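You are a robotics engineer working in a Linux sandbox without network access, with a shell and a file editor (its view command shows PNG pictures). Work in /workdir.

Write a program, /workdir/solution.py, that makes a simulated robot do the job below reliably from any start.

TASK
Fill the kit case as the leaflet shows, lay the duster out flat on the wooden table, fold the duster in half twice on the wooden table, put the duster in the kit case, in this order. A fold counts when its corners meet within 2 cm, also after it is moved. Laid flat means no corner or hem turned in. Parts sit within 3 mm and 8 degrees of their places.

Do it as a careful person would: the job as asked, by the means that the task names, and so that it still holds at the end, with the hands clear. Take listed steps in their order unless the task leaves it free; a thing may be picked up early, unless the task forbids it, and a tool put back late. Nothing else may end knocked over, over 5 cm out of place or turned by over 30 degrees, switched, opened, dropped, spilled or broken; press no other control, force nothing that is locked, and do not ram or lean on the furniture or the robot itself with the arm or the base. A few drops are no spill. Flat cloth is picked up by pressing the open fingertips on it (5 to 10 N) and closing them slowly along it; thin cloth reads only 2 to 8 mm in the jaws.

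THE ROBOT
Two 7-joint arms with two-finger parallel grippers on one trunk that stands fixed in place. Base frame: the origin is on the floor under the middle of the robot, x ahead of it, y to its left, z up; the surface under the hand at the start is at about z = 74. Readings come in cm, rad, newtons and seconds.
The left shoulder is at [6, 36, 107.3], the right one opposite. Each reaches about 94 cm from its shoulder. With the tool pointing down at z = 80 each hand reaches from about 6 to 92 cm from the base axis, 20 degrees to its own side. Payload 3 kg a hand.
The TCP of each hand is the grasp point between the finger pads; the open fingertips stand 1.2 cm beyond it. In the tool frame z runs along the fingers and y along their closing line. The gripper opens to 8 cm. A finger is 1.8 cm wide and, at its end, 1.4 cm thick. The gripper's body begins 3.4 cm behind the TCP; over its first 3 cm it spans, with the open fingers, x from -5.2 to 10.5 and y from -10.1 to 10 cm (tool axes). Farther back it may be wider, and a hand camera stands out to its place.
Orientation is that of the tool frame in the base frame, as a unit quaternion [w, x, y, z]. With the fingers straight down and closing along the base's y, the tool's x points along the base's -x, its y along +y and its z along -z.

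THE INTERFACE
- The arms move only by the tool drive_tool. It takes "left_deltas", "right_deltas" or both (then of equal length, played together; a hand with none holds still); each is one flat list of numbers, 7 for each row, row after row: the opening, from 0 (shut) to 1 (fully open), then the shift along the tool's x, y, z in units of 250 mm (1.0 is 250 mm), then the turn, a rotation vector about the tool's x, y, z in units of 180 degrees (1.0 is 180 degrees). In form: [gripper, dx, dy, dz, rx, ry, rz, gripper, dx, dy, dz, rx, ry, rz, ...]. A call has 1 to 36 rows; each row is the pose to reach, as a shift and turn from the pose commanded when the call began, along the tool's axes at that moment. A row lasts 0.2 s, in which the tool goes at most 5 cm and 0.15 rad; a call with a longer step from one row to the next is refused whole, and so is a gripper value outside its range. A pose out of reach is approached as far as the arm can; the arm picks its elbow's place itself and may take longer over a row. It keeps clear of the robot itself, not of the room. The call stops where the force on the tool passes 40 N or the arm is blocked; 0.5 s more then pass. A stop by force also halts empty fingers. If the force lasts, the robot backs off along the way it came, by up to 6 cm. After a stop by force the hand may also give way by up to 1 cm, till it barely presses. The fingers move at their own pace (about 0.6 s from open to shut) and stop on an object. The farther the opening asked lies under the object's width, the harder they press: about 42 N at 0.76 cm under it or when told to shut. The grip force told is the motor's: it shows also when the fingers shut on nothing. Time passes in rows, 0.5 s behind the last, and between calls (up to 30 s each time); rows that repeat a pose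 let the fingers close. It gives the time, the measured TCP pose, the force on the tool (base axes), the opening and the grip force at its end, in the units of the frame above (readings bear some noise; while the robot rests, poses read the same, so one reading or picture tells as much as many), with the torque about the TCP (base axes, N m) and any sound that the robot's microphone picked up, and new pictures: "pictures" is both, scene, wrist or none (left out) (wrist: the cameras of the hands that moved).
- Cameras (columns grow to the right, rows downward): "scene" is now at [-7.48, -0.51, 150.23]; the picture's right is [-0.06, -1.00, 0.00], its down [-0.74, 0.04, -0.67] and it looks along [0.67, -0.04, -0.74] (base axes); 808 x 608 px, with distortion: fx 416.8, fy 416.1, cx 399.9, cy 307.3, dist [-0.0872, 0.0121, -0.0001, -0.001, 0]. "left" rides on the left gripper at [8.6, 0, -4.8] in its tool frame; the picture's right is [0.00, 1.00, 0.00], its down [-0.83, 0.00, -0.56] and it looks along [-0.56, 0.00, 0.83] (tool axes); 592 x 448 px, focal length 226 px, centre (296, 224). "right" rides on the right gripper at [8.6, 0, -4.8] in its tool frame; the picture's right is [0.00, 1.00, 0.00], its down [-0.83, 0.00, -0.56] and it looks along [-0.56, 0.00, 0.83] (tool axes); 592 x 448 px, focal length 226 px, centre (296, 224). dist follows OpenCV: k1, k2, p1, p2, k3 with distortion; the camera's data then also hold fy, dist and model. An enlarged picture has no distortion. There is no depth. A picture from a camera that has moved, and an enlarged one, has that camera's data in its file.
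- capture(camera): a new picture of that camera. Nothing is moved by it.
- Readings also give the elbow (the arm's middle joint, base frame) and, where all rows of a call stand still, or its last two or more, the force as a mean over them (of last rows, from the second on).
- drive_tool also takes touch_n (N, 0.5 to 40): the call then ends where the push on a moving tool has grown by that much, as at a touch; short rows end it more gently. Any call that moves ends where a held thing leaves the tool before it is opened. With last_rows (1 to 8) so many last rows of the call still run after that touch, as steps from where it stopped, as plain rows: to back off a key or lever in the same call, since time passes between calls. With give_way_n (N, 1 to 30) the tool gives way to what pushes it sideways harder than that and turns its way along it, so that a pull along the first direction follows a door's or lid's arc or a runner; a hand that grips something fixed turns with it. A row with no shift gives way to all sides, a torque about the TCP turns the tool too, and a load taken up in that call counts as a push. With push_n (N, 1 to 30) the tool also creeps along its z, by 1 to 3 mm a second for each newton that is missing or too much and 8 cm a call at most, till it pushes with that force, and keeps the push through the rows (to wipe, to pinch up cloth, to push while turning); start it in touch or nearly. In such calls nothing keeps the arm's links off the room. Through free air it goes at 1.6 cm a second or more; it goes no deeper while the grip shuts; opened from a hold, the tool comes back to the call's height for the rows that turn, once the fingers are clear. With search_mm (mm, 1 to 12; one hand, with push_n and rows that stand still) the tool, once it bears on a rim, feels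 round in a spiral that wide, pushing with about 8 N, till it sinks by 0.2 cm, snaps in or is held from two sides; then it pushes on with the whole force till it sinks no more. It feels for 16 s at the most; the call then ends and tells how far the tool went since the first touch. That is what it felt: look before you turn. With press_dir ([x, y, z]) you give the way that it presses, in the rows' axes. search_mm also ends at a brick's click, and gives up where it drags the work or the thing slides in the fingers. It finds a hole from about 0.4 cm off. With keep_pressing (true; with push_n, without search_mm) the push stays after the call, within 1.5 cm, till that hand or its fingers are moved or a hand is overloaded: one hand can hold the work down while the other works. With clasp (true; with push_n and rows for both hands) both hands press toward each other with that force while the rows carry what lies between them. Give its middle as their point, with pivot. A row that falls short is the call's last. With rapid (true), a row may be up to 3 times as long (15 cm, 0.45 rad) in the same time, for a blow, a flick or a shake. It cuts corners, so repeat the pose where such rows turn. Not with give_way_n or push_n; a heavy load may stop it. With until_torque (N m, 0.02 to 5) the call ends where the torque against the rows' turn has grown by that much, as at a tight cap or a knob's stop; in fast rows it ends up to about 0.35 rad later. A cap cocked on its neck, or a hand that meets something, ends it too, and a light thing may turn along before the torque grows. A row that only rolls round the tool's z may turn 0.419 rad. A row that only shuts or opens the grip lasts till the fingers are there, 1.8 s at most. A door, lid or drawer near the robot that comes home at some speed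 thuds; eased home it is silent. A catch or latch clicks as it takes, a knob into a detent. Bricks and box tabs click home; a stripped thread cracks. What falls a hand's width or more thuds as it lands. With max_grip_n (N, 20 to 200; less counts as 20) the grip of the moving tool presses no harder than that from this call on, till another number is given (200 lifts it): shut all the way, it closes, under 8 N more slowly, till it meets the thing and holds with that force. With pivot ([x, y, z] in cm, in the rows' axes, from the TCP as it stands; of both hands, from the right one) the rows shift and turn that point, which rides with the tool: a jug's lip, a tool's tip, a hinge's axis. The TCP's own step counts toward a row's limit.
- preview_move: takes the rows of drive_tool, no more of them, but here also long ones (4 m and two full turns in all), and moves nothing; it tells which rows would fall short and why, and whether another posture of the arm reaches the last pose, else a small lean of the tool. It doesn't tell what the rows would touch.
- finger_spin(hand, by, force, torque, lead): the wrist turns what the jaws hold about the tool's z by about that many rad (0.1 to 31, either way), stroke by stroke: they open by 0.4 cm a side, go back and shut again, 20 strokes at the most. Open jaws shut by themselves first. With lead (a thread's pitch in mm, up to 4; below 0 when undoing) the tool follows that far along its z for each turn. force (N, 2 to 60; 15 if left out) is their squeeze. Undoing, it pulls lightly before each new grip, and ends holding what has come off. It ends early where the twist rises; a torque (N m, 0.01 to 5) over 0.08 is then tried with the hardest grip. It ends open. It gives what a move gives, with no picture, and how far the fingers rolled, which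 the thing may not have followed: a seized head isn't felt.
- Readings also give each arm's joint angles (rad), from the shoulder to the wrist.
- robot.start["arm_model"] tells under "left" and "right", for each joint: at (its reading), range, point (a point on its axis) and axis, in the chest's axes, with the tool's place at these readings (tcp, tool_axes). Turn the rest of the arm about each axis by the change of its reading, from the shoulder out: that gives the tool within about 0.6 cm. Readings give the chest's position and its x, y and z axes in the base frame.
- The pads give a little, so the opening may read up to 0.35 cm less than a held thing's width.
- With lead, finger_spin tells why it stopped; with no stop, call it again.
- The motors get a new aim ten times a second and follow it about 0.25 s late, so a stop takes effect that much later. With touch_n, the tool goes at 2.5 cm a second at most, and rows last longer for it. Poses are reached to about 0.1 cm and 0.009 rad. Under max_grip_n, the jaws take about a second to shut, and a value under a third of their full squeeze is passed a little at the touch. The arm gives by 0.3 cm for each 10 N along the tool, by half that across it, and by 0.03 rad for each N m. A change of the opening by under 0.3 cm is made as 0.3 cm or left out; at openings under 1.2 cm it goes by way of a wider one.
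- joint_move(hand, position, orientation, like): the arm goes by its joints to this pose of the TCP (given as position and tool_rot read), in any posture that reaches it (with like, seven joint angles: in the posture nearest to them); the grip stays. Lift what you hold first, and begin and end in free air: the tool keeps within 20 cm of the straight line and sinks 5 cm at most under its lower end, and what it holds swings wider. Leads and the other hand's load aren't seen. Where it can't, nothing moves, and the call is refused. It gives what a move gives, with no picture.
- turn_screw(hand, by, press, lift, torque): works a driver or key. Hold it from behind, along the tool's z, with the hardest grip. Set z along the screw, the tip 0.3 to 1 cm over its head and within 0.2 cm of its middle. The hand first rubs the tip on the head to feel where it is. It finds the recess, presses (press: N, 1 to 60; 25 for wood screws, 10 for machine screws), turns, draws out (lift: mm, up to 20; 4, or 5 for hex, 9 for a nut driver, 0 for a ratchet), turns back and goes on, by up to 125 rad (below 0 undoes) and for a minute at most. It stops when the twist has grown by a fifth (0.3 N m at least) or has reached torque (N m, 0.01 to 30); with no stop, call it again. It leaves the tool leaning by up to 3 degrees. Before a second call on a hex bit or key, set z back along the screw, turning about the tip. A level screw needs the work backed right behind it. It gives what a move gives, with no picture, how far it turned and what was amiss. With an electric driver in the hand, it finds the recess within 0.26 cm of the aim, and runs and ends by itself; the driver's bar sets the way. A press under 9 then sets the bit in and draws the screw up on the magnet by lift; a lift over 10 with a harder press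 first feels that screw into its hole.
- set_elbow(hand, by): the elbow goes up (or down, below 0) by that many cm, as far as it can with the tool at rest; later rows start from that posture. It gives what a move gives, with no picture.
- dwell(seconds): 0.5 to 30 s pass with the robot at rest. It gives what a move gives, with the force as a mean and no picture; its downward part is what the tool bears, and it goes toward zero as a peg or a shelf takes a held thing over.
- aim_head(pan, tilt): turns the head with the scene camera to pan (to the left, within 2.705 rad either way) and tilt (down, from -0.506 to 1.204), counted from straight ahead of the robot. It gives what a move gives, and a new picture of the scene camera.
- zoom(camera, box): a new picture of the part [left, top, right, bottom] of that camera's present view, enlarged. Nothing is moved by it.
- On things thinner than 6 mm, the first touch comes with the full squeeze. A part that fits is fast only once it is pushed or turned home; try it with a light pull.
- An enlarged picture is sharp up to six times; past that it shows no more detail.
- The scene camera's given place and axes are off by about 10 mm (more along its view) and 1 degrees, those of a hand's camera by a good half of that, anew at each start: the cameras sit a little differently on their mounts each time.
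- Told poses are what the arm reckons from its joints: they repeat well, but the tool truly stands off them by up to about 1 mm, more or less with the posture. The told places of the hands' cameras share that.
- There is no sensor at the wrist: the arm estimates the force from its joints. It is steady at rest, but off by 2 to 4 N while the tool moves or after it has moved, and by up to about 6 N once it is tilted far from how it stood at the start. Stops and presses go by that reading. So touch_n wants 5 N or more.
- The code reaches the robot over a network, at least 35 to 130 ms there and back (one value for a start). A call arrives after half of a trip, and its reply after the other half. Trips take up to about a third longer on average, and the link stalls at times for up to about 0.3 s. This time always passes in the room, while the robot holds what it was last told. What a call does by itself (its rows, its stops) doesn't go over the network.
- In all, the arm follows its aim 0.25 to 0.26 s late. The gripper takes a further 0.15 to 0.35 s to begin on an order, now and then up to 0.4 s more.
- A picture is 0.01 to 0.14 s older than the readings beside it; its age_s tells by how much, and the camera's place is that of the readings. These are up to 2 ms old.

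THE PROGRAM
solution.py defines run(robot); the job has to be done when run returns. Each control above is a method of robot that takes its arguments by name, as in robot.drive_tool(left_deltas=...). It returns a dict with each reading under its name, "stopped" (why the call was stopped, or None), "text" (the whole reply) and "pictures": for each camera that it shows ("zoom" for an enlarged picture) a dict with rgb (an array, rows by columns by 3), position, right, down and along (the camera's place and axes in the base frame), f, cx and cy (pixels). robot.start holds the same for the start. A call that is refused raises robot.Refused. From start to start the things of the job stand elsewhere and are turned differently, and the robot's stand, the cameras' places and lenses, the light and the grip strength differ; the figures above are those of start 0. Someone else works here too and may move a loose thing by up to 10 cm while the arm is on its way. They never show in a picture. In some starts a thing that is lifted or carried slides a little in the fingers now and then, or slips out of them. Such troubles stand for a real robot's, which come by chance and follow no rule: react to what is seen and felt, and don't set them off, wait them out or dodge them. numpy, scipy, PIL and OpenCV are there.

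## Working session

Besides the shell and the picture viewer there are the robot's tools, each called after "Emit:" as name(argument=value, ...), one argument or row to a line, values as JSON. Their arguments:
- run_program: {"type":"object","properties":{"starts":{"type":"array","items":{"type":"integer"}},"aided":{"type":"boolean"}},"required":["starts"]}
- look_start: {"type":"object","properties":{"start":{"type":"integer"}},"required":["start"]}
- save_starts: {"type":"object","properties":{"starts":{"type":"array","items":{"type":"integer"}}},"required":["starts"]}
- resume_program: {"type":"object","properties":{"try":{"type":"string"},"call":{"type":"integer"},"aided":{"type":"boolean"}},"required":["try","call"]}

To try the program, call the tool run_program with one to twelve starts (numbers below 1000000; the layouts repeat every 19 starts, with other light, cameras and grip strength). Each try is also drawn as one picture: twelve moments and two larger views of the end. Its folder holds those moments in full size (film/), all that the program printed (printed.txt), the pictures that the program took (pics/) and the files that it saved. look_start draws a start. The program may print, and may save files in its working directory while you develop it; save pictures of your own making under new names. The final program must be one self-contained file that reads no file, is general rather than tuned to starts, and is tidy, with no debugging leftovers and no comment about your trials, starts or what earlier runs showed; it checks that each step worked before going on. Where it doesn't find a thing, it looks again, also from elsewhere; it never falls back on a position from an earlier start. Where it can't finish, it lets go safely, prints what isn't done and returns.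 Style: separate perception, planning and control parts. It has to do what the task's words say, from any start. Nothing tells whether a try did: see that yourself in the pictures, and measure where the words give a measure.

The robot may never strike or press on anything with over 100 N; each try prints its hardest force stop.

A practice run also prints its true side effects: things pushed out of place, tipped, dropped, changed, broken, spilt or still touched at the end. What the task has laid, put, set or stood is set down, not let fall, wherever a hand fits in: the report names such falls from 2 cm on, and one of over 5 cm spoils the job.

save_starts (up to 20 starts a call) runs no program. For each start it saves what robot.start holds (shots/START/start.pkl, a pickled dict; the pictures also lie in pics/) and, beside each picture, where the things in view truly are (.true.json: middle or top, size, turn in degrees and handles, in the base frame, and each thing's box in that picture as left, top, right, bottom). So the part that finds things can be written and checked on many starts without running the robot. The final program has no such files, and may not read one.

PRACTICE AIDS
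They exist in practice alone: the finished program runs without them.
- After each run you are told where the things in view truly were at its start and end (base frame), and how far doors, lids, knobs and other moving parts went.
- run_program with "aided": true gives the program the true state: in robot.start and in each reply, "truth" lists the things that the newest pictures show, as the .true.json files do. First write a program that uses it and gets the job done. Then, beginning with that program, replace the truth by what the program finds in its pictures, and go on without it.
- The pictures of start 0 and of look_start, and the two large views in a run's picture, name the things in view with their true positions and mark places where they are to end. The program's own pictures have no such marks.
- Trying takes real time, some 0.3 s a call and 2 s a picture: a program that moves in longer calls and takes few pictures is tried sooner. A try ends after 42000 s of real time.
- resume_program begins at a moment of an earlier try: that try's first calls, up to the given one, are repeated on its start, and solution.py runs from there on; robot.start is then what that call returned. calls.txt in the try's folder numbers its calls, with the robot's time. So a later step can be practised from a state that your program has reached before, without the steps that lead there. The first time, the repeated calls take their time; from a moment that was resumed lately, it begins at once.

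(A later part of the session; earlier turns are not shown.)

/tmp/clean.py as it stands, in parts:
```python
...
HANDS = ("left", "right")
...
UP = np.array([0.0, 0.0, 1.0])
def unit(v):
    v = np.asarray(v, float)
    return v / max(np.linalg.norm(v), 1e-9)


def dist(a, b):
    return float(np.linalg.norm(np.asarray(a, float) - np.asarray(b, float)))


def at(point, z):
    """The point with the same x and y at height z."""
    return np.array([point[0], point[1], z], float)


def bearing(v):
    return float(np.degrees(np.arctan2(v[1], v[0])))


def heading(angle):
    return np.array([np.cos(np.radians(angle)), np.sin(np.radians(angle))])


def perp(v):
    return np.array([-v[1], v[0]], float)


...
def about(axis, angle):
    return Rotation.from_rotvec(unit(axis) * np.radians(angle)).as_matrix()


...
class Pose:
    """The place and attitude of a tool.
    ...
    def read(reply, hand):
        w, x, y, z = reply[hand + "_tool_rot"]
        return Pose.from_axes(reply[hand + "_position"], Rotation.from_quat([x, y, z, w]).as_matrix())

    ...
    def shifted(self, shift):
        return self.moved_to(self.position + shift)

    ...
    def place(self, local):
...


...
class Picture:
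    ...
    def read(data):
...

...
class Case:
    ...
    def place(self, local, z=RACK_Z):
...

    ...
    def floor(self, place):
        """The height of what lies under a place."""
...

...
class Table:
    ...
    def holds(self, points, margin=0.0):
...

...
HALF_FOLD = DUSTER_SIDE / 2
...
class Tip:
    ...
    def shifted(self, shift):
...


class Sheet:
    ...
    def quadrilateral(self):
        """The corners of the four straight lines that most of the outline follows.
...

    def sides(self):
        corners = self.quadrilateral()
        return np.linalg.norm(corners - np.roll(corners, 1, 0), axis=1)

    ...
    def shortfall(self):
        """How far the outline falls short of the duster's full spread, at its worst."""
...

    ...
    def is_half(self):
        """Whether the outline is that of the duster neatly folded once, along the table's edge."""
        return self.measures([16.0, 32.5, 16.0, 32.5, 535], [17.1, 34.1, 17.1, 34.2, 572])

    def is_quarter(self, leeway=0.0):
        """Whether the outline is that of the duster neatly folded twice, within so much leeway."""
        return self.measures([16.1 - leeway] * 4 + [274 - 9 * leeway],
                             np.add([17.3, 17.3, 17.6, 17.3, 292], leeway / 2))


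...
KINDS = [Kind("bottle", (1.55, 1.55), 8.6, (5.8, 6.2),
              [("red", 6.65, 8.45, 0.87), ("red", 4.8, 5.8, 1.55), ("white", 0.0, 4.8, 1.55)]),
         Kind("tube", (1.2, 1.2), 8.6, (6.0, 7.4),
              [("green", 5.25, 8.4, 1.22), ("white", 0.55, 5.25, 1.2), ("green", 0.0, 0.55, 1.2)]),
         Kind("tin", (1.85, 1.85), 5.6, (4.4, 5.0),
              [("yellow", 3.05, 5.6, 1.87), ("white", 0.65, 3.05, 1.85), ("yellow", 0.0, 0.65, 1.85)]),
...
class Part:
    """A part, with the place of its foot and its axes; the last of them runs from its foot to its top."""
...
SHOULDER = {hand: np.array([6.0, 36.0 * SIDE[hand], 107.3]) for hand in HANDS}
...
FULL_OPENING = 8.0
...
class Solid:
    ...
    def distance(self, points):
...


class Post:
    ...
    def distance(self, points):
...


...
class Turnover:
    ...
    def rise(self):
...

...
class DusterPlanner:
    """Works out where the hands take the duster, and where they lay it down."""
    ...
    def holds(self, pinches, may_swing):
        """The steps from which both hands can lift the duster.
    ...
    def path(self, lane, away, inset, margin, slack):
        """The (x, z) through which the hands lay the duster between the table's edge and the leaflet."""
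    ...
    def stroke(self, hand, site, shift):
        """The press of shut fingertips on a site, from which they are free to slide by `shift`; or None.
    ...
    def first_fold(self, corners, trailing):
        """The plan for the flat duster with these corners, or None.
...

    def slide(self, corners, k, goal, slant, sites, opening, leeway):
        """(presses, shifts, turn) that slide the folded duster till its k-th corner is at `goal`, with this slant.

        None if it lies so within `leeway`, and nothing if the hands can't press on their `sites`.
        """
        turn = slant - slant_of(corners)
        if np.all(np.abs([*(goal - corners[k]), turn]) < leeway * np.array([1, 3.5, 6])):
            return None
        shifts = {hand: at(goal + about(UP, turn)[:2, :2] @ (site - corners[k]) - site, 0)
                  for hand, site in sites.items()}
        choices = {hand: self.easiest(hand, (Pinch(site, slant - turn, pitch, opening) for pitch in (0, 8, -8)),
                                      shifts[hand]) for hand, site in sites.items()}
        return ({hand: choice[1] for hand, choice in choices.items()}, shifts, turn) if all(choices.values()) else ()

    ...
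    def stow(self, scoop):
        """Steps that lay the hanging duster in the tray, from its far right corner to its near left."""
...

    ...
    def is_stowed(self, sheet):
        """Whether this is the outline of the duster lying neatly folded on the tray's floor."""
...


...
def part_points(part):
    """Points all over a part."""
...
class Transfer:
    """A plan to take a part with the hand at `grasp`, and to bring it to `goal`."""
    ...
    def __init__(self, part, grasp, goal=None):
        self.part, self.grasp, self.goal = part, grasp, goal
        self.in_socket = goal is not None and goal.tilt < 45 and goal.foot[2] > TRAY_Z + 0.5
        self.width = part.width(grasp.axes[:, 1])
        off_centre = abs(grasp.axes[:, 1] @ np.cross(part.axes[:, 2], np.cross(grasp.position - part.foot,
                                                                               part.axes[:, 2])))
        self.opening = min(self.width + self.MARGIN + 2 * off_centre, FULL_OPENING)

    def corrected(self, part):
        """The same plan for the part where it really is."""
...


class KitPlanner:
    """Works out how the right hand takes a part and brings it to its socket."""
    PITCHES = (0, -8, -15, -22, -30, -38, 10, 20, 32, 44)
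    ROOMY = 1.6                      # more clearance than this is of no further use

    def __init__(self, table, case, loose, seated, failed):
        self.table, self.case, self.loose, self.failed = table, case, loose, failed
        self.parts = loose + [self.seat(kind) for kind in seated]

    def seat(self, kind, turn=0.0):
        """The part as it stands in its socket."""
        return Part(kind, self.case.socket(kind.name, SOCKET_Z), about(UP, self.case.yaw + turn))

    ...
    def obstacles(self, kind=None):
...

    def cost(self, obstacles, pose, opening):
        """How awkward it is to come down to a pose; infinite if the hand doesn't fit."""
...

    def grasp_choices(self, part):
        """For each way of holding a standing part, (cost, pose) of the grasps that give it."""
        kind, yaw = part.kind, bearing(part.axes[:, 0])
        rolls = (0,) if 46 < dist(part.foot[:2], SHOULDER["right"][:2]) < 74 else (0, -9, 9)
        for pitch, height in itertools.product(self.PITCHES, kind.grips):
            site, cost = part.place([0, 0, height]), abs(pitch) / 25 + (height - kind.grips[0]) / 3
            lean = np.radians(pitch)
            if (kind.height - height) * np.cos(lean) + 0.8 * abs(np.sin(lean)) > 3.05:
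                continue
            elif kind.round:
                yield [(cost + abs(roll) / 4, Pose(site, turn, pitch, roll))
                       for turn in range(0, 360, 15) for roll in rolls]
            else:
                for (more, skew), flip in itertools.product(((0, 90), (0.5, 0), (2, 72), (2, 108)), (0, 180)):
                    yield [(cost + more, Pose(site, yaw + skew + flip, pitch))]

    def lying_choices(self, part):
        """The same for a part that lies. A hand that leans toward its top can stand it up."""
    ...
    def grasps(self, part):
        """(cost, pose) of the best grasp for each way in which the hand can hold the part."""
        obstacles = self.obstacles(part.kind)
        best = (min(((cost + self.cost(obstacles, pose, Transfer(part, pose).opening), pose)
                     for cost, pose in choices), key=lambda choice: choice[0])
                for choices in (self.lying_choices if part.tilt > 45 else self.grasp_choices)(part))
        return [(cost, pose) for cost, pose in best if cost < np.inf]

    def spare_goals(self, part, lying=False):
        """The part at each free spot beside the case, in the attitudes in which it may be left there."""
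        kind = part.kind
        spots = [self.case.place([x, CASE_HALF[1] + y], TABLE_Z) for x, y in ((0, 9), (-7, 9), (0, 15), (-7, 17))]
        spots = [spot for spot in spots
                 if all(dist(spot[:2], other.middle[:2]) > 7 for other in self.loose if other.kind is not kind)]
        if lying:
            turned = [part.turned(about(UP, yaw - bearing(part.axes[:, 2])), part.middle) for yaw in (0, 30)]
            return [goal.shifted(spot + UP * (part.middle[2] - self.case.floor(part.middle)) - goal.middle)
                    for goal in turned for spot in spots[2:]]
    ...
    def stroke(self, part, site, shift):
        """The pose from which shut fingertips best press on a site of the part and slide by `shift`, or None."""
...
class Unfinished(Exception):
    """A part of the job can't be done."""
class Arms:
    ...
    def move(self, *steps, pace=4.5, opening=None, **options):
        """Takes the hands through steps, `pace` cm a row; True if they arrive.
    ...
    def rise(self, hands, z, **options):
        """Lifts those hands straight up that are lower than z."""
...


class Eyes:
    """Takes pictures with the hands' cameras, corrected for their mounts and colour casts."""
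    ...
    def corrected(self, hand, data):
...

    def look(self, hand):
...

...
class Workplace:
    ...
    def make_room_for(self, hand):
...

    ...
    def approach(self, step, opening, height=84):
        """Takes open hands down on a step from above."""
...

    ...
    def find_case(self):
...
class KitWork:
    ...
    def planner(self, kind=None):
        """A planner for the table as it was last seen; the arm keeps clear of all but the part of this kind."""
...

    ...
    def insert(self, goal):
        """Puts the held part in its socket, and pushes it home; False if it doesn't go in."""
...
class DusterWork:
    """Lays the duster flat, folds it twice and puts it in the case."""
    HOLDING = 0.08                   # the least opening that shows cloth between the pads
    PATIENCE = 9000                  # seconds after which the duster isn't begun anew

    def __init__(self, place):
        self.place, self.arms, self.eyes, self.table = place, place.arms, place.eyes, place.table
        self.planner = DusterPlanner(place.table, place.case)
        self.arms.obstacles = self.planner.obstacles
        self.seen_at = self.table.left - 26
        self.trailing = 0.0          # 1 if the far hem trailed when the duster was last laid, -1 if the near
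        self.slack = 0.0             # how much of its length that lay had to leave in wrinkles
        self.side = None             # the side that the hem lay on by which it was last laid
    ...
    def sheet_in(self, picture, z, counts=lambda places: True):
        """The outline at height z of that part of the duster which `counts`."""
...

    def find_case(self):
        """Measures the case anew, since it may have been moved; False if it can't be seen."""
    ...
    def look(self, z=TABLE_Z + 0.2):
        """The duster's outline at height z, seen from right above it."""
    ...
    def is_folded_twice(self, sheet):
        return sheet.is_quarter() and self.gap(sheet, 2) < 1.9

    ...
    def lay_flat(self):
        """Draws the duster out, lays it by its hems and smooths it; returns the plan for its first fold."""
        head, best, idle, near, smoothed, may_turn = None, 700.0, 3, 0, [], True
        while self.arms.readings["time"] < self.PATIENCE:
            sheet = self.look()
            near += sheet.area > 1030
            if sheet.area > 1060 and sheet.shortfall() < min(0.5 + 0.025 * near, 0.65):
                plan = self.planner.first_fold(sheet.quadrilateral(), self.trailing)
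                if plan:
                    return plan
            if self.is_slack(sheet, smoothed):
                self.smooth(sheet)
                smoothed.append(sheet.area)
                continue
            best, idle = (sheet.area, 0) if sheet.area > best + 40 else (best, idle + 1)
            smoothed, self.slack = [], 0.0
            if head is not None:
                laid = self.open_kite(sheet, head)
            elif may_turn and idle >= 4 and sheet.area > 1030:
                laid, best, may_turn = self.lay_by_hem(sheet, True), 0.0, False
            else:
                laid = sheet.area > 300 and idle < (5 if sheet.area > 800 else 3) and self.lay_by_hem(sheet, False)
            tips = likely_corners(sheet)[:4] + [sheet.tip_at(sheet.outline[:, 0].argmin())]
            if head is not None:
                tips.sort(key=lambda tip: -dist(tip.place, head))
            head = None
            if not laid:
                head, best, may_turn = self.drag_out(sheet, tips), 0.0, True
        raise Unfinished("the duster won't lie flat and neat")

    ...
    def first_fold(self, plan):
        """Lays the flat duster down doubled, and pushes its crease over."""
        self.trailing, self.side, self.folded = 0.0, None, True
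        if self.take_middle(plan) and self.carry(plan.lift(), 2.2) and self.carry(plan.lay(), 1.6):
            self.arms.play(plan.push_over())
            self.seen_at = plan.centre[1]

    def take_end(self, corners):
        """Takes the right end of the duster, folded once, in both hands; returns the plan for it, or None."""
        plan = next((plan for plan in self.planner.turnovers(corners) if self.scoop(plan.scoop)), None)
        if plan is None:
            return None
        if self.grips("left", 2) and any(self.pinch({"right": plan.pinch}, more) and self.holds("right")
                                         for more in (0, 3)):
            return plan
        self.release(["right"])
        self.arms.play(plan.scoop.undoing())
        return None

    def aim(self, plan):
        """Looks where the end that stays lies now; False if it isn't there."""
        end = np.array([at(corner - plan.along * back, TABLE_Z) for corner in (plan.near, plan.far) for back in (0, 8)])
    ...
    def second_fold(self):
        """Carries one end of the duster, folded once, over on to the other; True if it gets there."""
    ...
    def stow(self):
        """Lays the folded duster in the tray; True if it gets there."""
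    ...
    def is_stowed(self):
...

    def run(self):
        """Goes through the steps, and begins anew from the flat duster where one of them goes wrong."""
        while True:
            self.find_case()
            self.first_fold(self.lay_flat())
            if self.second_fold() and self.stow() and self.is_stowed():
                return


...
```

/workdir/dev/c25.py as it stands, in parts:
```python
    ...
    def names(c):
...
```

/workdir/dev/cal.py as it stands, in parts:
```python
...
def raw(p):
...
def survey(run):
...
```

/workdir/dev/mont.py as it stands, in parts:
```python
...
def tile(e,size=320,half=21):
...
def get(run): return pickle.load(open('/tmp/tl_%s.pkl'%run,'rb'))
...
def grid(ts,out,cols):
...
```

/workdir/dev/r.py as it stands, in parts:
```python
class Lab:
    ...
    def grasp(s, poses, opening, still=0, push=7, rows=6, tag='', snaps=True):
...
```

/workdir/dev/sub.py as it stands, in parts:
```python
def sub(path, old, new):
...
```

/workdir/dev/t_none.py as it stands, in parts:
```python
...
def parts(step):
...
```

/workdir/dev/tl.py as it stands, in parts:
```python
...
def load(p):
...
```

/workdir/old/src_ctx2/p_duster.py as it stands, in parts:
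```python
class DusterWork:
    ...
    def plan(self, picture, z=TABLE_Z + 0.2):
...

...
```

View /workdir/v/t404.png

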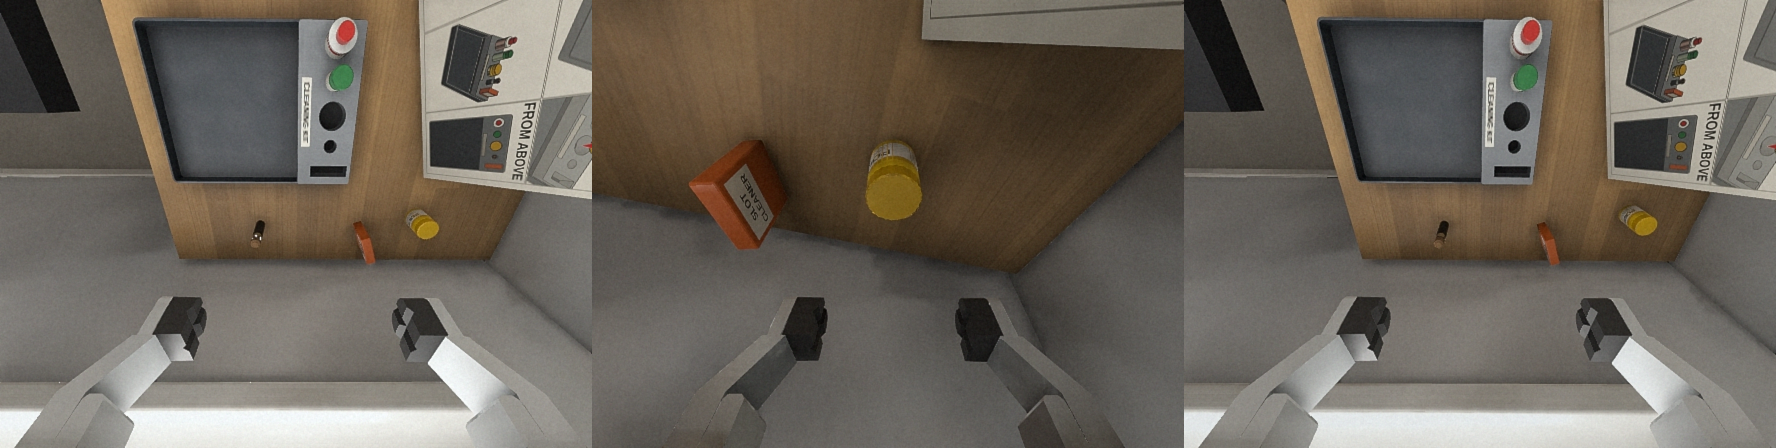

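```bash
cd /workdir; sed -n '/^class Part:/,/^def /p' solution.py | head -80; cat src/k_arms.py
```

```text
class Part:
    """A part, with the place of its foot and its axes; the last of them runs from its foot to its top."""

    def __init__(self, kind, foot, axes):
        self.kind, self.foot, self.axes = kind, np.array(foot, float), axes
        self.tilt = float(np.degrees(np.arccos(np.clip(axes[2, 2], -1, 1))))
        self.middle = self.place([0, 0, kind.height / 2])

    def place(self, local):
        return self.foot + np.asarray(local, float) @ self.axes.T

    def corners(self):
        (x, y), height = self.kind.half, self.kind.height
        return self.place(list(itertools.product((-x, x), (-y, y), (0, height))))

    def width(self, way):
        return 2 * self.kind.half[0] if self.kind.round else float(np.ptp(self.corners() @ way))

    def shifted(self, shift):
        return Part(self.kind, self.foot + shift, self.axes)

    def turned(self, turn, pivot):
        return Part(self.kind, pivot + turn @ (self.foot - pivot), turn @ self.axes)

    def gripped(self, pose):
        """The part as it lies between the pads when the hand has closed on it."""
        closing, axis = pose.axes[:, 1], self.axes[:, 2]
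        part = self.turned(about(np.cross(closing, axis), np.degrees(np.arcsin(closing @ axis))), pose.position)
        return part.shifted(closing * (closing @ (pose.position - part.foot)))

    def carried(self, before, after):
        """The part after the hand that holds it has gone from one pose to another."""
        return self.turned(after.axes @ before.axes.T, before.position).shifted(after.position - before.position)

    def bring(self, pose, goal):
        """The pose to which the hand that holds the part must go to bring it to `goal`."""
        turn = goal.axes @ self.axes.T
        return Pose.from_axes(goal.foot + turn @ (pose.position - self.foot), turn @ pose.axes)

    def marks(self, eye):
        """For each mark that shows from `eye`, its colour and points on it."""
        ring, out = self.kind.section(self.kind.half[0])
        shown = (out @ unit((eye - self.middle) @ self.axes) > 0.2) & (np.abs(ring[:, 0]) < 0.7 * self.kind.half[0])
        if not shown.any() or self.kind.round and self.tilt < 45:
            return []
        return [(colour, self.place(ring[shown] + UP * height)) for colour, height in self.kind.marks]

    def edges(self, eye):
        """For each band, points on its outline as seen from `eye` and normals that point out of it."""
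        eye, outlines = (eye - self.foot) @ self.axes, []
        for _, low, high, half_width in self.kind.bands:
            ring, out = self.kind.section(half_width)
            facing = ((eye - ring) * out).sum(1) / np.linalg.norm((eye - ring)[:, :2], axis=1)
            pieces = []
            for z, way, is_end in ((low, -1, low < 0.2), (high, 1, high > self.kind.height - 0.5)):
                far = is_end and (eye[2] - z) * way > 0
                shown = facing < 0.1 if far else facing > 0.15
                pieces.append((ring[shown] + UP * z, np.cross(UP, out[shown]), out[shown] if far else way * UP))
            heights = np.outer(np.arange(low + 0.35, high - 0.2, 0.45), UP)
            aside = unit(np.cross(UP, eye))
            if self.kind.round:
                toward = min(half_width / np.linalg.norm(eye[:2]), 0.9)
                ring = half_width * (np.outer([-1, 1], aside) * np.sqrt(1 - toward ** 2)
                                     + at(unit(eye[:2]), 0) * toward)
            angles = ring @ aside / ((eye - ring)[:, :2] @ unit(eye[:2]))
            pieces += [(ring[angles.argmin()] + heights, UP, -aside), (ring[angles.argmax()] + heights, UP, aside)]
            points, tangents, outward = (np.vstack([np.broadcast_to(piece[k], piece[0].shape) for piece in pieces])
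                                         for k in range(3))
            normals = np.cross(tangents, points - eye)
            normals *= (np.sign((normals * outward).sum(1)) / np.linalg.norm(normals, axis=1))[:, None]
            outlines.append((self.place(points), normals @ self.axes.T))
        return outlines


# For each colour: its hues in glare and in shade, and how far off a hue no longer counts.
COLOURS = {"red": ((0.8, -0.14), (1.4, -0.1), 0.35), "green": ((-0.3, -0.33), (-0.8, -0.7), 0.4),
           "yellow": ((0.23, -0.8), (0.27, -2.5), 0.38), "orange": ((0.54, -0.42), (0.78, -1.1), 0.28),
           "white": ((0.04, -0.1), (0.11, -0.17), 0.22), "brown": ((0.22, -0.33), (0.4, -0.55), 0.22)}
GLARE = 105                          # surroundings brighter than this make black look grey



# =====================================================================================
# Control
# =====================================================================================

class Unfinished(Exception):
    """A part of the job can't be done."""


class Arms:
    """Moves the hands through steps in the base frame and keeps the latest readings."""
    ROWS, ROW_TURN = 36, 7.2

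    def __init__(self, robot):
        self.robot = robot
        self.readings = dict(robot.start)
        self.opening = {hand: self.width(hand) for hand in HANDS}
        self.obstacles = []
        self.stopped = None

    def pose(self, hand):
        return unwound(hand, Pose.read(self.readings, hand))

    def poses(self, hands=HANDS):
        return {hand: self.pose(hand) for hand in hands}

    def width(self, hand):
        return self.readings[hand + "_gripper_width"]

    def force(self, hand):
        return np.array(self.readings[hand + "_ft_force"])

    def is_at(self, step):
        return all(dist(self.pose(hand).position, pose.position) < 1.2
                   and np.linalg.norm(turn_between(self.pose(hand).axes, pose.axes)) < 0.06
                   for hand, pose in step.items())

    def deltas(self, rows, openings):
        """The robot's form of steps, each with an opening for every hand."""
        deltas = {}
        for hand, now in self.poses(rows[0]).items():
            turn, deltas[hand + "_deltas"] = np.zeros(3), []
            for row, opening in zip(rows, openings):
                turn = continued(turn, turn_between(now.axes, row[hand].axes))
                deltas[hand + "_deltas"] += map(float, (
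                    np.clip(opening[hand] / FULL_OPENING, 0, 1),
                    *(row[hand].position - now.position) @ now.axes / 25, *turn / np.pi))
        return deltas

    def send(self, rows, openings, **options):
        """Drives through short steps in one call; True unless it is stopped."""
        try:
            self.readings.update(self.robot.drive_tool(pictures="none", **self.deltas(rows, openings), **options))
        except self.robot.Refused as refusal:
            self.stopped = f"refused: {refusal}"
            return False
        self.opening.update(openings[-1])
        self.stopped = self.readings["stopped"]
        return not self.stopped

    def press(self, rows, openings, push, **options):
        """Drives through short steps with the fingertips pressed down; True unless that is stopped."""
        down = np.mean([-UP @ pose.axes for pose in rows[0].values()], axis=0)
        return self.send(rows, openings, push_n=push, press_dir=down.tolist(), **options)

    def move(self, *steps, pace=4.5, opening=None, **options):
        """Takes the hands through steps, `pace` cm a row; True if they arrive.

        The jaws go to `opening`, which may be a dict with a value for each hand.
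        """
        hands = [hand for hand in HANDS if any(hand in step for step in steps)]
        for hand in hands:
            self.lift_elbow(hand)
        grip = {hand: self.opening[hand] if opening is None else opening for hand in hands}
        if isinstance(opening, dict):
            grip = {hand: opening[hand] for hand in hands}
        rows = interpolated(self.poses(hands), steps, pace, self.ROW_TURN)
        return all(self.follow(rows[first:first + self.ROWS], grip, options)
                   for first in range(0, len(rows), self.ROWS))

    def follow(self, rows, grip, options):
        """Drives through short steps, and takes them up once more where an arm that touches nothing balks."""
        if not self.send(rows, [grip] * len(rows), **options):
            if "blocked" not in self.stopped or any(np.linalg.norm(self.force(hand)) > 10 for hand in grip):
                return False
            now = self.poses(grip)
            reached = np.argmin([sum(dist(row[hand].position, now[hand].position) for hand in grip) for row in rows])
            rest = interpolated(now, rows[reached:], 4.5, self.ROW_TURN)[:self.ROWS]
            if not self.send(rest, [grip] * len(rest), **options):
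                return False
        return self.is_at(rows[-1])

    def play(self, rows):
        """Drives through (step, opening) rows that lie close together; True unless that is stopped."""
        steps, openings = [self.poses(rows[0][0])], []
        for step, opening in rows:
            fine = interpolated(steps[-1], [step], 4.5, self.ROW_TURN)
            steps, openings = steps + fine, openings + [dict.fromkeys(step, opening)] * len(fine)
        return all(self.send(steps[1:][first:first + self.ROWS], openings[first:first + self.ROWS])
                   for first in range(0, len(openings), self.ROWS))

    def can_reach(self, steps):
        """Whether the robot can take the way through these steps."""
        rows = interpolated(self.poses(), steps, 40.0, 70.0)[:self.ROWS]
        try:
            reply = self.robot.preview_move(**self.deltas(rows, [self.opening] * len(rows)))
        except self.robot.Refused:
            return False
        return "fall short" not in reply["text"]

    def can_follow(self, steps):
        """Whether the way through these steps is clear of the room, and the robot can take it."""
        moving = {hand for step in steps for hand in step}
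        return all(arms_gap(step) > 0.5 and min(clearance(self.obstacles, step[hand], 0.0) for hand in moving) > 0.2
                   for step in interpolated(self.poses(), steps, 3.0, 10.0)[1:]) and self.can_reach(steps)

    def travel(self, goal, onward=(), opening=None):
        """Takes hands through free air to a step, one first if need be, provided they can go onward."""
        routes = [[goal]] + [[{hand: goal[hand]}, goal] for hand in goal if len(goal) > 1]
        route = next((route for route in routes if self.can_follow([*route, *onward])), None)
        return route is not None and self.move(*route, opening=opening)

    def lift_elbow(self, hand):
        """Brings an elbow back up that has wandered aside, so that it stays clear of the room."""
        pose = self.pose(hand)
        aside = perp(unit((pose.place([0, 0, -20.7]) - SHOULDER[hand])[:2]))
        if pose.position[2] > 81 and abs((self.readings[hand + "_elbow"] - SHOULDER[hand])[:2] @ aside) > 9:
            with contextlib.suppress(self.robot.Refused):
                self.readings.update(self.robot.set_elbow(hand=hand, by=20))

    def is_tangled(self, hand):
        """Whether the upper arm or the forearm has rolled far from where it is with the elbow up."""
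        joints = self.readings[hand + "_joint angles"]
        return max(abs(joints[2]), abs(joints[4])) > 1.2

    def untangle(self, hand, pose):
        """Takes an arm by its joints to a pose, with the elbow up and the wrist unwound."""
        azimuth = np.radians(bearing(pose.position - SHOULDER[hand])) * -SIDE[hand]
        roll = azimuth + np.radians(unwound(hand, pose).yaw) * SIDE[hand]
        x, y, z, w = Rotation.from_matrix(pose.axes).as_quat()
        with contextlib.suppress(self.robot.Refused):
            self.readings.update(self.robot.joint_move(
                hand=hand, position=pose.position.tolist(), orientation=[w, x, y, z],
                like=[azimuth, -0.5, 0.0, 2.5, 0.0, 1.1, roll]))

    def jaws(self, hands, opening, rows=1, **options):
        """Opens or shuts the fingers, evenly over so many rows."""
        return self.send([self.poses(hands)] * rows,
                         [{hand: self.opening[hand] + (opening - self.opening[hand]) * (k + 1) / rows
                           for hand in hands} for k in range(rows)], **options)

    def shift(self, hands, shift, **options):
        return self.move({hand: self.pose(hand).shifted(shift) for hand in hands}, **options)

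    def rise(self, hands, z, **options):
        """Lifts those hands straight up that are lower than z."""
        low = {hand: leaned_into_reach(hand, pose.raised_to(z)) for hand, pose in self.poses(hands).items()
               if pose.position[2] < z - 0.5}
        return not low or self.move(low, **options)


class Eyes:
    """Takes pictures with the hands' cameras, corrected for their mounts and colour casts."""

    def __init__(self, robot):
        self.robot = robot
        self.mount = {hand: np.zeros(6) for hand in HANDS}
        self.gains = {}

    def corrected(self, hand, data):
        picture = Picture.read(data).remounted(self.mount[hand])
        return picture.tinted(self.gains.setdefault(hand, wood_gains(picture)))

    def look(self, hand):
        return self.corrected(hand, self.robot.capture(camera=hand)["pictures"][hand])

    def enlarge(self, hand, picture, points, margin):
        """An enlarged picture of the points and their surroundings, which the present `picture` shows."""
        around = np.vstack([points + at(heading(angle) * margin * 1.4, 0) for angle in range(45, 360, 90)])
        return self.corrected(hand, self.robot.zoom(camera=hand, box=picture.box_round(around))["pictures"]["zoom"])
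```

```bash
cd /workdir; cat > dev/t_cover.py <<'EOF'
import sys,time; sys.path.insert(0,'/workdir/dev')
from cal import *
K={k.name:k for k in KINDS}
def start_parts(s):
    out={}
    for f in glob.glob('/workdir/shots/%d/**/*.true.json'%(s%19),recursive=True):
        d=json.load(open(f)); things=d if isinstance(d,list) else d.get('things',d)
        for t in things:
            for n in K:
                if n in t['name']: out[n]=t
    return out
if __name__=='__main__':
    print(start_parts(404))
    for s in range(19):
        p=start_parts(s); print(s,[(n,int(dist(np.array(t['middle'][:2]),SHOULDER['right'][:2]))) for n,t in p.items()])
EOF
ls shots | head -30 | tr '\n' ' '; python dev/t_cover.py 2>&1 | cut -c1-700
```

```text
0 1 10 11 12 13 14 15 16 17 18 2 3 4 5 6 7 8 9 {'bottle': {'name': 'contact fluid bottle', 'centre': [42.9, -75.0, 78.3], 'size': [3.1, 3.1, 8.6], 'yaw': 29.0, 'tilt': 0, 'foot_top_z': [74.0, 82.6]}, 'tube': {'name': 'swab tube', 'centre': [37.5, -67.2, 78.3], 'size': [2.4, 2.4, 8.6], 'yaw': -101.0, 'tilt': 0, 'foot_top_z': [74.0, 82.6]}, 'tin': {'name': 'polish tin', 'centre': [79.7, -67.6, 76.8], 'size': [3.7, 3.7, 5.6], 'yaw': -94.0, 'tilt': 0, 'foot_top_z': [74.0, 79.6]}, 'brush': {'name': 'dust brush', 'centre': [48.9, -69.4, 77.8], 'size': [1.9, 1.9, 7.6], 'yaw': -101.0, 'tilt': 0, 'foot_top_z': [74.0, 81.6]}, 'cartridge': {'name': 'cleaning cartridge', 'centre': [69.4, -71.5, 77.3], 'size': [5.8, 1.7, 6.6], 'yaw': -70.0, 'tilt': 0
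Traceback (most recent call last):
  File "/workdir/dev/t_cover.py", line 15, in <module>
    p=start_parts(s); print(s,[(n,int(dist(np.array(t['middle'][:2]),SHOULDER['right'][:2]))) for n,t in p.items()])
                                                    ~^^^^^^^^^^
KeyError: 'middle'
```

```bash
cd /workdir; cat > dev/t_cover.py <<'EOF'
import sys,time; sys.path.insert(0,'/workdir/dev')
from cal import *
K={k.name:k for k in KINDS}
def start_parts(s):
    out={}
    for f in glob.glob('/workdir/shots/%d/**/*.true.json'%(s%19),recursive=True):
        d=json.load(open(f)); things=d if isinstance(d,list) else d.get('things',d)
        for t in things:
            for n in K:
                if n in t['name']: out[n]=Part(K[n],at(t['centre'][:2],74.0),about(UP,t['yaw']))
    return out
def cases(s,rng,count):
    c=survey('/workdir/runs/089_start%d'%s); table,case=c['table'],c['case']; parts=start_parts(s); names=[k.name for k in KINDS]
    for _ in range(count*20):
        i=rng.integers(5); n=names[i]
        if n not in parts: continue
        part=parts[n].shifted(at(heading(rng.uniform(0,360))*rng.uniform(4,10),0))
        loose=[part]+[parts[m] for m in names[i+1:] if m in parts]
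        pl=KitPlanner(table,case,loose,KINDS[:i],[])
        pts=part_points(part)
        if not table.holds(pts,1.0).all() or min(o.distance(pts) for o in pl.obstacles(part.kind))<1.0 or case.floor(part.foot)>74.1: continue
        yield pl,part
        count-=1
        if not count: return
if __name__=='__main__':
    for s in map(int,sys.argv[1:]):
        rng=np.random.default_rng(s); res=[]
        for pl,part in cases(s,rng,14):
            ok=any(c+pl.cost(pl.obstacles(part.kind),p,Transfer(part,p).opening)<np.inf for ch in pl.grasp_choices(part) for c,p in ch)
            if not ok: res.append((part.kind.name,np.round(part.foot[:2],1).tolist(),round(dist(part.foot[:2],SHOULDER['right'][:2])),'wall %.1f'%(part.foot[1]-pl.table.right),round(bearing(part.axes[:,0]))))
        print(s,len(res),res,flush=True)
EOF
time ((python dev/t_cover.py 400 401 402 403 404 405 > /tmp/ca.txt &) ; python dev/t_cover.py 406 407 408 409 410 411 > /tmp/cb.txt; while pgrep -f t_cover.py >/dev/null; do sleep 1; done); cat /tmp/ca.txt /tmp/cb.txt
```

```text
400 0 []
401 0 []
402 2 [('tin', [95.1, -27.1], 90, 'wall 31.1', -74), ('bottle', [56.9, -54.9], 54, 'wall 3.3', -150)]
403 0 []
404 0 []
405 0 []
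406 1 [('bottle', [97.1, -39.1], 91, 'wall 24.1', 146)]
407 1 [('bottle', [70.5, -55.1], 67, 'wall 3.3', 59)]
408 2 [('bottle', [89.3, -60.1], 87, 'wall 3.1', 156), ('bottle', [91.4, -58.0], 88, 'wall 5.2', 156)]
409 0 []
410 0 []
411 0 []
real	0m12.322s
user	0m12.087s
sys	0m0.073s
```

```bash
cd /workdir; cat > /tmp/cov2.py <<'EOF'
import sys; sys.path.insert(0,'/workdir/dev')
from t_cover import *
def choices(part,rolls,pitches=KitPlanner.PITCHES,grips=None):
    kind,yaw=part.kind,bearing(part.axes[:,0])
    for pitch,h,roll in itertools.product(pitches,grips or kind.grips,rolls):
        lean=np.radians(pitch)
        if (kind.height-h)*np.cos(lean)+0.8*abs(np.sin(lean))>3.05: continue
        for turn in (range(0,360,15) if kind.round else [yaw+s+f for s in (90,0,72,108) for f in (0,180)]):
            yield Pose(part.place([0,0,h]),turn,pitch,roll)
for s in map(int,sys.argv[1:]):
    rng=np.random.default_rng(s)
    for pl,part in cases(s,rng,70):
        obs=pl.obstacles(part.kind)
        f=lambda ps: next(((np.round(p.angles).tolist()) for p in ps if pl.cost(obs,p,Transfer(part,p).opening)<np.inf),None)
        if f(p for ch in pl.grasp_choices(part) for c,p in ch): continue
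        print(s,part.kind.name,np.round(part.foot[:2],1),round(dist(part.foot[:2],SHOULDER['right'][:2])),'wall %.1f'%(part.foot[1]-pl.table.right),'near %.1f'%min([dist(o.foot,part.foot) for o in pl.loose[1:]]+[99]),
          '|9',f(choices(part,(-9,9))),'|18',f(choices(part,(-18,18))),'|27',f(choices(part,(-27,27))),'|steep',f(choices(part,(0,-9,9),(-48,-58,56))),flush=True)
EOF
time ((python /tmp/cov2.py 400 401 402 403 404 405 > /tmp/ca.txt &) ; python /tmp/cov2.py 406 407 408 409 410 411 > /tmp/cb.txt; while pgrep -f cov2.py >/dev/null; do sleep 1; done); cat /tmp/ca.txt /tmp/cb.txt
```

```text
400 tin [ 51.4 -68.2] 56 wall 5.2 near 6.0 |9 [300.0, -22.0, -9.0] |18 [285.0, -15.0, 18.0] |27 [270.0, -8.0, 27.0] |steep None
400 tin [ 51.  -67.9] 55 wall 5.6 near 5.8 |9 [300.0, -15.0, -9.0] |18 [270.0, -8.0, 18.0] |27 [270.0, -8.0, 27.0] |steep None
402 tin [ 95.1 -27.1] 90 wall 31.1 near 44.4 |9 None |18 None |27 None |steep None
402 bottle [ 56.9 -54.9] 54 wall 3.3 near 5.0 |9 None |18 None |27 None |steep None
402 tin [ 95.7 -28.4] 90 wall 29.8 near 44.2 |9 None |18 None |27 None |steep None
402 tin [100.1 -29.9] 94 wall 28.3 near 47.4 |9 None |18 None |27 None |steep None
402 tin [ 95.9 -27.8] 90 wall 30.3 near 44.7 |9 None |18 None |27 None |steep None
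402 tin [ 96.3 -40.7] 90 wall 17.5 near 40.3 |9 None |18 None |27 None |steep None
402 tin [100.3 -33.3] 94 wall 24.9 near 46.3 |9 None |18 None |27 None |steep None
402 tin [ 94.8 -38.2] 89 wall 20.0 near 39.5 |9 None |18 None |27 None |steep None
402 tin [ 95.  -41.1] 89 wall 17.0 near 38.9 |9 None |18 None |27 None |steep None
402 tin [ 97.2 -34.6] 91 wall 23.5 near 42.9 |9 None |18 None |27 None |steep None
402 tin [ 94.9 -38.5] 89 wall 19.7 near 39.5 |9 None |18 None |27 None |steep None
402 tin [ 95.7 -27. ] 90 wall 31.2 near 44.9 |9 None |18 None |27 None |steep None
402 tin [101.6 -30.4] 96 wall 27.8 near 48.6 |9 None |18 None |27 None |steep None
402 tin [ 89.9 -24.8] 85 wall 33.4 near 41.3 |9 None |18 [90.0, -15.0, -18.0] |27 [90.0, -15.0, -27.0] |steep None
404 tin [ 85.5 -66.8] 85 wall 11.4 near 16.7 |9 None |18 [45.0, -15.0, -18.0] |27 [60.0, 0.0, -27.0] |steep None
404 tin [ 84. -61.] 82 wall 17.3 near 18.0 |9 None |18 None |27 [105.0, -8.0, -27.0] |steep None
404 tin [ 86.2 -68.1] 86 wall 10.2 near 17.2 |9 None |18 None |27 [60.0, -8.0, -27.0] |steep None
404 tin [ 86.7 -67.8] 87 wall 10.4 near 17.7 |9 None |18 None |27 [315.0, -30.0, 27.0] |steep None
406 bottle [ 97.1 -39.1] 91 wall 24.1 near 16.4 |9 None |18 None |27 None |steep None
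406 bottle [ 95.1 -41.5] 89 wall 21.7 near 13.3 |9 None |18 None |27 None |steep None
406 bottle [ 96.8 -37.1] 91 wall 26.2 near 17.5 |9 None |18 None |27 None |steep None
407 bottle [ 70.5 -55.1] 67 wall 3.3 near 6.2 |9 None |18 None |27 [270.0, -22.0, -27.0] |steep None
407 bottle [ 68.  -55.7] 65 wall 2.8 near 6.6 |9 None |18 None |27 None |steep None
407 bottle [ 66.6 -55.4] 64 wall 3.1 near 6.7 |9 [285.0, -22.0, -9.0] |18 [270.0, -22.0, 18.0] |27 [270.0, -30.0, 27.0] |steep None
407 cartridge [ 32.6 -52. ] 31 wall 6.5 near 99.0 |9 [-95.0, -8.0, -9.0] |18 [-95.0, -8.0, -18.0] |27 [-95.0, -8.0, -27.0] |steep [85.0, 56.0, 9.0]
408 bottle [ 89.3 -60.1] 87 wall 3.1 near 16.1 |9 None |18 None |27 [270.0, -30.0, 27.0] |steep None
408 bottle [ 91.4 -58. ] 88 wall 5.2 near 15.8 |9 None |18 None |27 [285.0, -30.0, 27.0] |steep [120.0, 56.0, -9.0]
408 bottle [ 91.1 -59.2] 88 wall 4.1 near 16.5 |9 None |18 None |27 None |steep None
408 bottle [ 93.6 -60.4] 91 wall 2.8 near 19.1 |9 None |18 None |27 None |steep None
real	0m33.151s
user	0m32.550s
sys	0m0.049s
```

```bash
cd /workdir; python - <<'EOF'
import sys; sys.path.insert(0,'/workdir/dev')
from mont import *
ts=[]
for s in (400,401,408,410,411):
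    tl=[e for e in get('089_start%d'%s) if e['kind']=='top']
    for i,(a,b) in enumerate(zip(tl,tl[1:])):
        if (a['half'] or a['quarter']) and 240<b['area']<310 and not b['quarter']:
            t=tile(b,300,12); cv2.putText(t,'%d '%s+' '.join('%.1f'%v for v in b['sides']),(3,290),0,0.45,(0,255,255),1); ts.append(t)
grid(ts,'/workdir/v/m_q.png',4)
import glob
Q=[(s,e['tray'],np.round(e['sides'],1).tolist(),round(e['area'])) for s in (400,401,402,403,405,406,407,408,409,410,411) for a,e in zip(*(lambda t:(t,t[1:]))([e for e in get('089_start%d'%s) if e['kind']=='top'])) if e['quarter'] and a['half']]
print(np.round(np.mean([q[2] for q in Q],0),2),np.round(np.std([q[2] for q in Q],0),2))
H=[e['sides'] for s in (400,401,402,403,405,406,407,408,409,410,411) for a,e in zip(*(lambda t:(t,t[1:]))([e for e in get('089_start%d'%s) if e['kind']=='top'])) if e['half'] and a['area']>1000]
print(np.round(np.mean(H,0),2),np.round(np.std(H,0),2))
EOF
for r in 085 086 087; do python dev/seq.py $r | grep -o "OVER F[0-9]*{[0-9.]*} [^ ]*" ; done | tr '\n' ';'
```

```text
[16.72 16.55 16.77 16.83] [0.11 0.18 0.32 0.2 ]
[16.43 33.2  16.49 33.71] [0.14 0.15 0.09 0.18]
```

View /workdir/v/m_q.png

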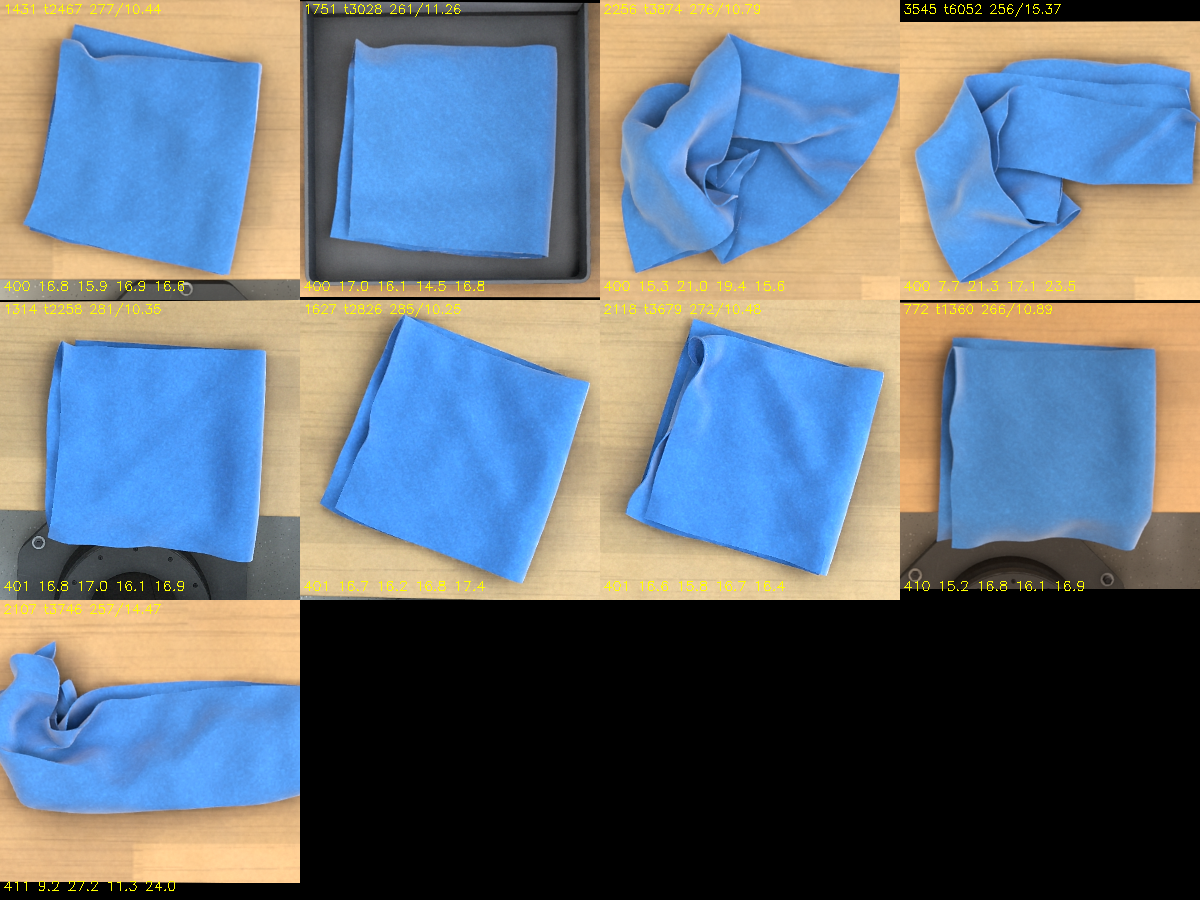

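```bash
cd /workdir; grep -n "def perp" -A3 src/a_geometry.py; python - <<'EOF'
exec(open('dev/sub.py').read())
# --- kit: slanted grasps as a last resort
sub('src/i_plan_kit.py','''        self.opening = min(self.width + self.MARGIN + 2 * off_centre, FULL_OPENING)
''','''        slant = max(abs(grasp.axes[2, 1]) - 0.22, 0)
        self.opening = min(self.width + self.MARGIN + 2 * off_centre + 7 * slant, FULL_OPENING)
''')
sub('src/i_plan_kit.py','''    def grasp_choices(self, part):
        """For each way of holding a standing part, (cost, pose) of the grasps that give it."""
        kind, yaw = part.kind, bearing(part.axes[:, 0])
        rolls = (0,) if 46 < dist(part.foot[:2], SHOULDER["right"][:2]) < 74 else (0, -9, 9)
''','''    def grasp_choices(self, part, rolls):
        """For each way of holding a standing part, (cost, pose) of the grasps that give it."""
        kind, yaw = part.kind, bearing(part.axes[:, 0])
''')
sub('src/i_plan_kit.py','''        """(cost, pose) of the best grasp for each way in which the hand can hold the part."""
        obstacles = self.obstacles(part.kind)
        best = (min(((cost + self.cost(obstacles, pose, Transfer(part, pose).opening), pose)
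                     for cost, pose in choices), key=lambda choice: choice[0])
                for choices in (self.lying_choices if part.tilt > 45 else self.grasp_choices)(part))
        return [(cost, pose) for cost, pose in best if cost < np.inf]
''','''        """(cost, pose) of the best grasp for each way in which the hand can hold the part.

        Jaws that come at a slant tilt a standing part as they close, and are the last resort.
        """
        obstacles = self.obstacles(part.kind)

        def best_of(ways):
            best = (min(((cost + self.cost(obstacles, pose, Transfer(part, pose).opening), pose)
                         for cost, pose in choices), key=lambda choice: choice[0]) for choices in ways)
            return [(cost, pose) for cost, pose in best if cost < np.inf]

        if part.tilt > 45:
            return best_of(self.lying_choices(part))
        rolls = (0,) if 46 < dist(part.foot[:2], SHOULDER["right"][:2]) < 74 else (0, -9, 9)
        return best_of(self.grasp_choices(part, rolls)) or best_of(self.grasp_choices(part, self.ROLLS))
''')
sub('src/i_plan_kit.py','''    PITCHES = (0, -8, -15, -22, -30, -38, 10, 20, 32, 44)
''','''    PITCHES = (0, -8, -15, -22, -30, -38, 10, 20, 32, 44)
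    ROLLS = (-9, 9, -18, 18, -27, 27)
''')
# --- outline limits
sub('src/e_sheet.py','[16.0, 32.5, 16.0, 32.5, 535], [17.1, 34.1, 17.1, 34.2, 572]','[16.0, 32.3, 16.0, 32.5, 535], [17.1, 34.1, 17.1, 34.5, 572]')
sub('src/e_sheet.py','def is_quarter(self, leeway=0.0):','def is_quarter(self, leeway):')
sub('src/p_duster.py','return sheet.is_quarter() and','return sheet.is_quarter(0.4) and')
sub('src/e_sheet.py','''    def sides(self):
''','''    def notch(self):
        """The point of the first fold's crease that comes nearest to the hems across from it."""
        *_, left, right = self.quadrilateral()
        along, across = ((self.outline - right) @ way for way in (unit(left - right), perp(unit(right - left))))
        on_crease = (np.abs(along - HALF_FOLD) < HALF_FOLD - 2.5) & (across > HALF_FOLD / 2)
        return self.outline[np.where(on_crease, across, np.inf).argmin()]

    def sides(self):
''')
sub('src/h_plan_duster.py','''    def slide(self, corners, k, goal''','''    def sweep(self, notch):
        """Two steps that take shut fingertips across a notch in the crease, just above the cloth; or None."""
        shift = np.array([8.5, 0, 0])
        for hand in sorted(HANDS, key=lambda hand: dist(SHOULDER[hand][:2], notch)):
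            press = self.stroke(hand, notch - shift[:2] / 2, shift)
            if press:
                return [{hand: press.pose.shifted(UP * 0.45 + shift * share)} for share in (0, 1)]
        return None

    def slide(self, corners, k, goal''')
sub('src/p_duster.py','''            self.seen_at = plan.centre[1]

''','''            self.seen_at = plan.centre[1]
            self.even_crease()

    def even_crease(self):
        """Sweeps the crease of the first fold over where it has stayed upright."""
        for _ in range(2):
            sheet = self.look()
            steps = 500 < sheet.area < 560 and not sheet.is_half() and self.planner.sweep(sheet.notch())
            if not steps:
                return
            self.place.make_room_for(*steps[0])
            if self.place.approach(steps[0], 0.0, 81):
                self.arms.move(steps[1], pace=0.8)
                self.arms.rise(steps[1], 81, pace=2.0)

''')
sub('src/p_duster.py','sheet.shortfall() < min(0.5 + 0.025 * near, 0.65):','sheet.shortfall() < np.interp(near, (0, 6, 30), (0.5, 0.65, 0.85)):')
sub('src/p_duster.py','''    PATIENCE = 9000                  # seconds after which the duster isn't begun anew
''','''    PATIENCE = 12000                 # seconds after which the duster isn't begun anew
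    GRACE = 600                      # and how much longer laying it flat may go on
''')
sub('src/p_duster.py','''while self.arms.readings["time"] < self.PATIENCE:''','''while self.arms.readings["time"] < self.PATIENCE + self.GRACE:''')
sub('src/p_duster.py','''        while True:
            self.find_case()
            self.first_fold(self.lay_flat())
            if self.second_fold() and self.stow() and self.is_stowed():
                return
''','''        while self.arms.readings["time"] < self.PATIENCE:
            self.find_case()
            self.first_fold(self.lay_flat())
            if self.second_fold() and self.stow() and self.is_stowed():
                return
        raise Unfinished("the duster doesn't lie in the case with its corners together")
''')
EOF
cat src/*.py > /tmp/clean.py; awk 'length>120' /tmp/clean.py; python /tmp/t404b.py | head -5; python - <<'EOF'
import sys; sys.path.insert(0,'/workdir/dev')
from cal import *
import pickle
for s in (400,401,405,407,410):
    run='089_start%d'%s; c=survey('/workdir/runs/'+run); ey=Eyes(None); ey.mount,ey.gains=c['mount'],c['gains']
    w=DusterWork.__new__(DusterWork); w.table=c['table']; w.place=type('P',(),{'case':c['case']}); pl=DusterPlanner(c['table'],c['case'])
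    tl=[e for e in pickle.load(open('/tmp/tl_%s.pkl'%run,'rb')) if e['kind']=='top']
    for a,b in zip(tl,tl[1:]):
        if a['area']>1055 and a['short']<0.66 and 500<b['area']<600 and not b['half']:
            sh=w.sheet_in(ey.corrected(b['hand'],raw('/workdir/'+b['file'])),74.2); st=pl.sweep(sh.notch())
            print(s,b['n'],sh.is_half(),np.round(sh.notch()-sh.middle,1),st and [(h,np.round(p.position,1),p.angles) for h,p in st[0].items()])
EOF
sed -n '/^class Table/,/def /p;/^class Case/,/def place/p' /tmp/clean.py | head -40
```

```text
48:def perp(v):
49-    return np.array([-v[1], v[0]], float)
50-
51-
[[ 78.48491237 -59.3772221 ]
 [ 66.55626789 -19.10679324]] -78.2500000000002 99.70000000000022
79.7 -67.6 80.18883962248113 (array([ 79.7, -67.6,  79. ]), array([285.,  -8.,   0.]), np.True_, 70.18913251555489)
83 -67 83.00602387778854 (array([ 83., -67.,  79.]), array([90., 20., -9.]), np.True_, 69.96105658059332)
85.4 -66.5 85.0565106267592 (array([ 85.4, -66.5,  79. ]), array([ 60.,  -8., -27.]), np.True_, 69.06182564261228)
400 2344 True [ 7.8 -5.6] [('right', array([53. , -4.9, 75.8]), array([0., 0., 0.]))]
401 672 False [6.5 7. ] [('left', array([46.7,  7.5, 75.8]), array([0., 0., 0.]))]
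405 643 False [  7.8 -10.7] [('right', array([59.4, -5.3, 75.8]), array([0., 0., 0.]))]
407 664 False [7.5 6.1] [('left', array([49.4, 14.5, 75.9]), array([0., 8., 0.]))]
407 1144 False [ 8.6 12.9] [('left', array([50.8, 21.6, 75.9]), array([0., 8., 0.]))]
410 335 False [ 6.7 -6.2] [('right', array([51.7, -5.4, 75.8]), array([0., 0., 0.]))]
410 481 True [ 8.1 -4.9] [('right', array([53.2, -4.2, 75.8]), array([0., 0., 0.]))]
class Case:
    def __init__(self, x, y, yaw):
        self.middle, self.yaw = np.array([x, y]), yaw

    def place(self, local, z=RACK_Z):
class Table:
    """The edges of the table top, and the foot of the leaflet that stands on it."""

    def __init__(self, pictures):
```

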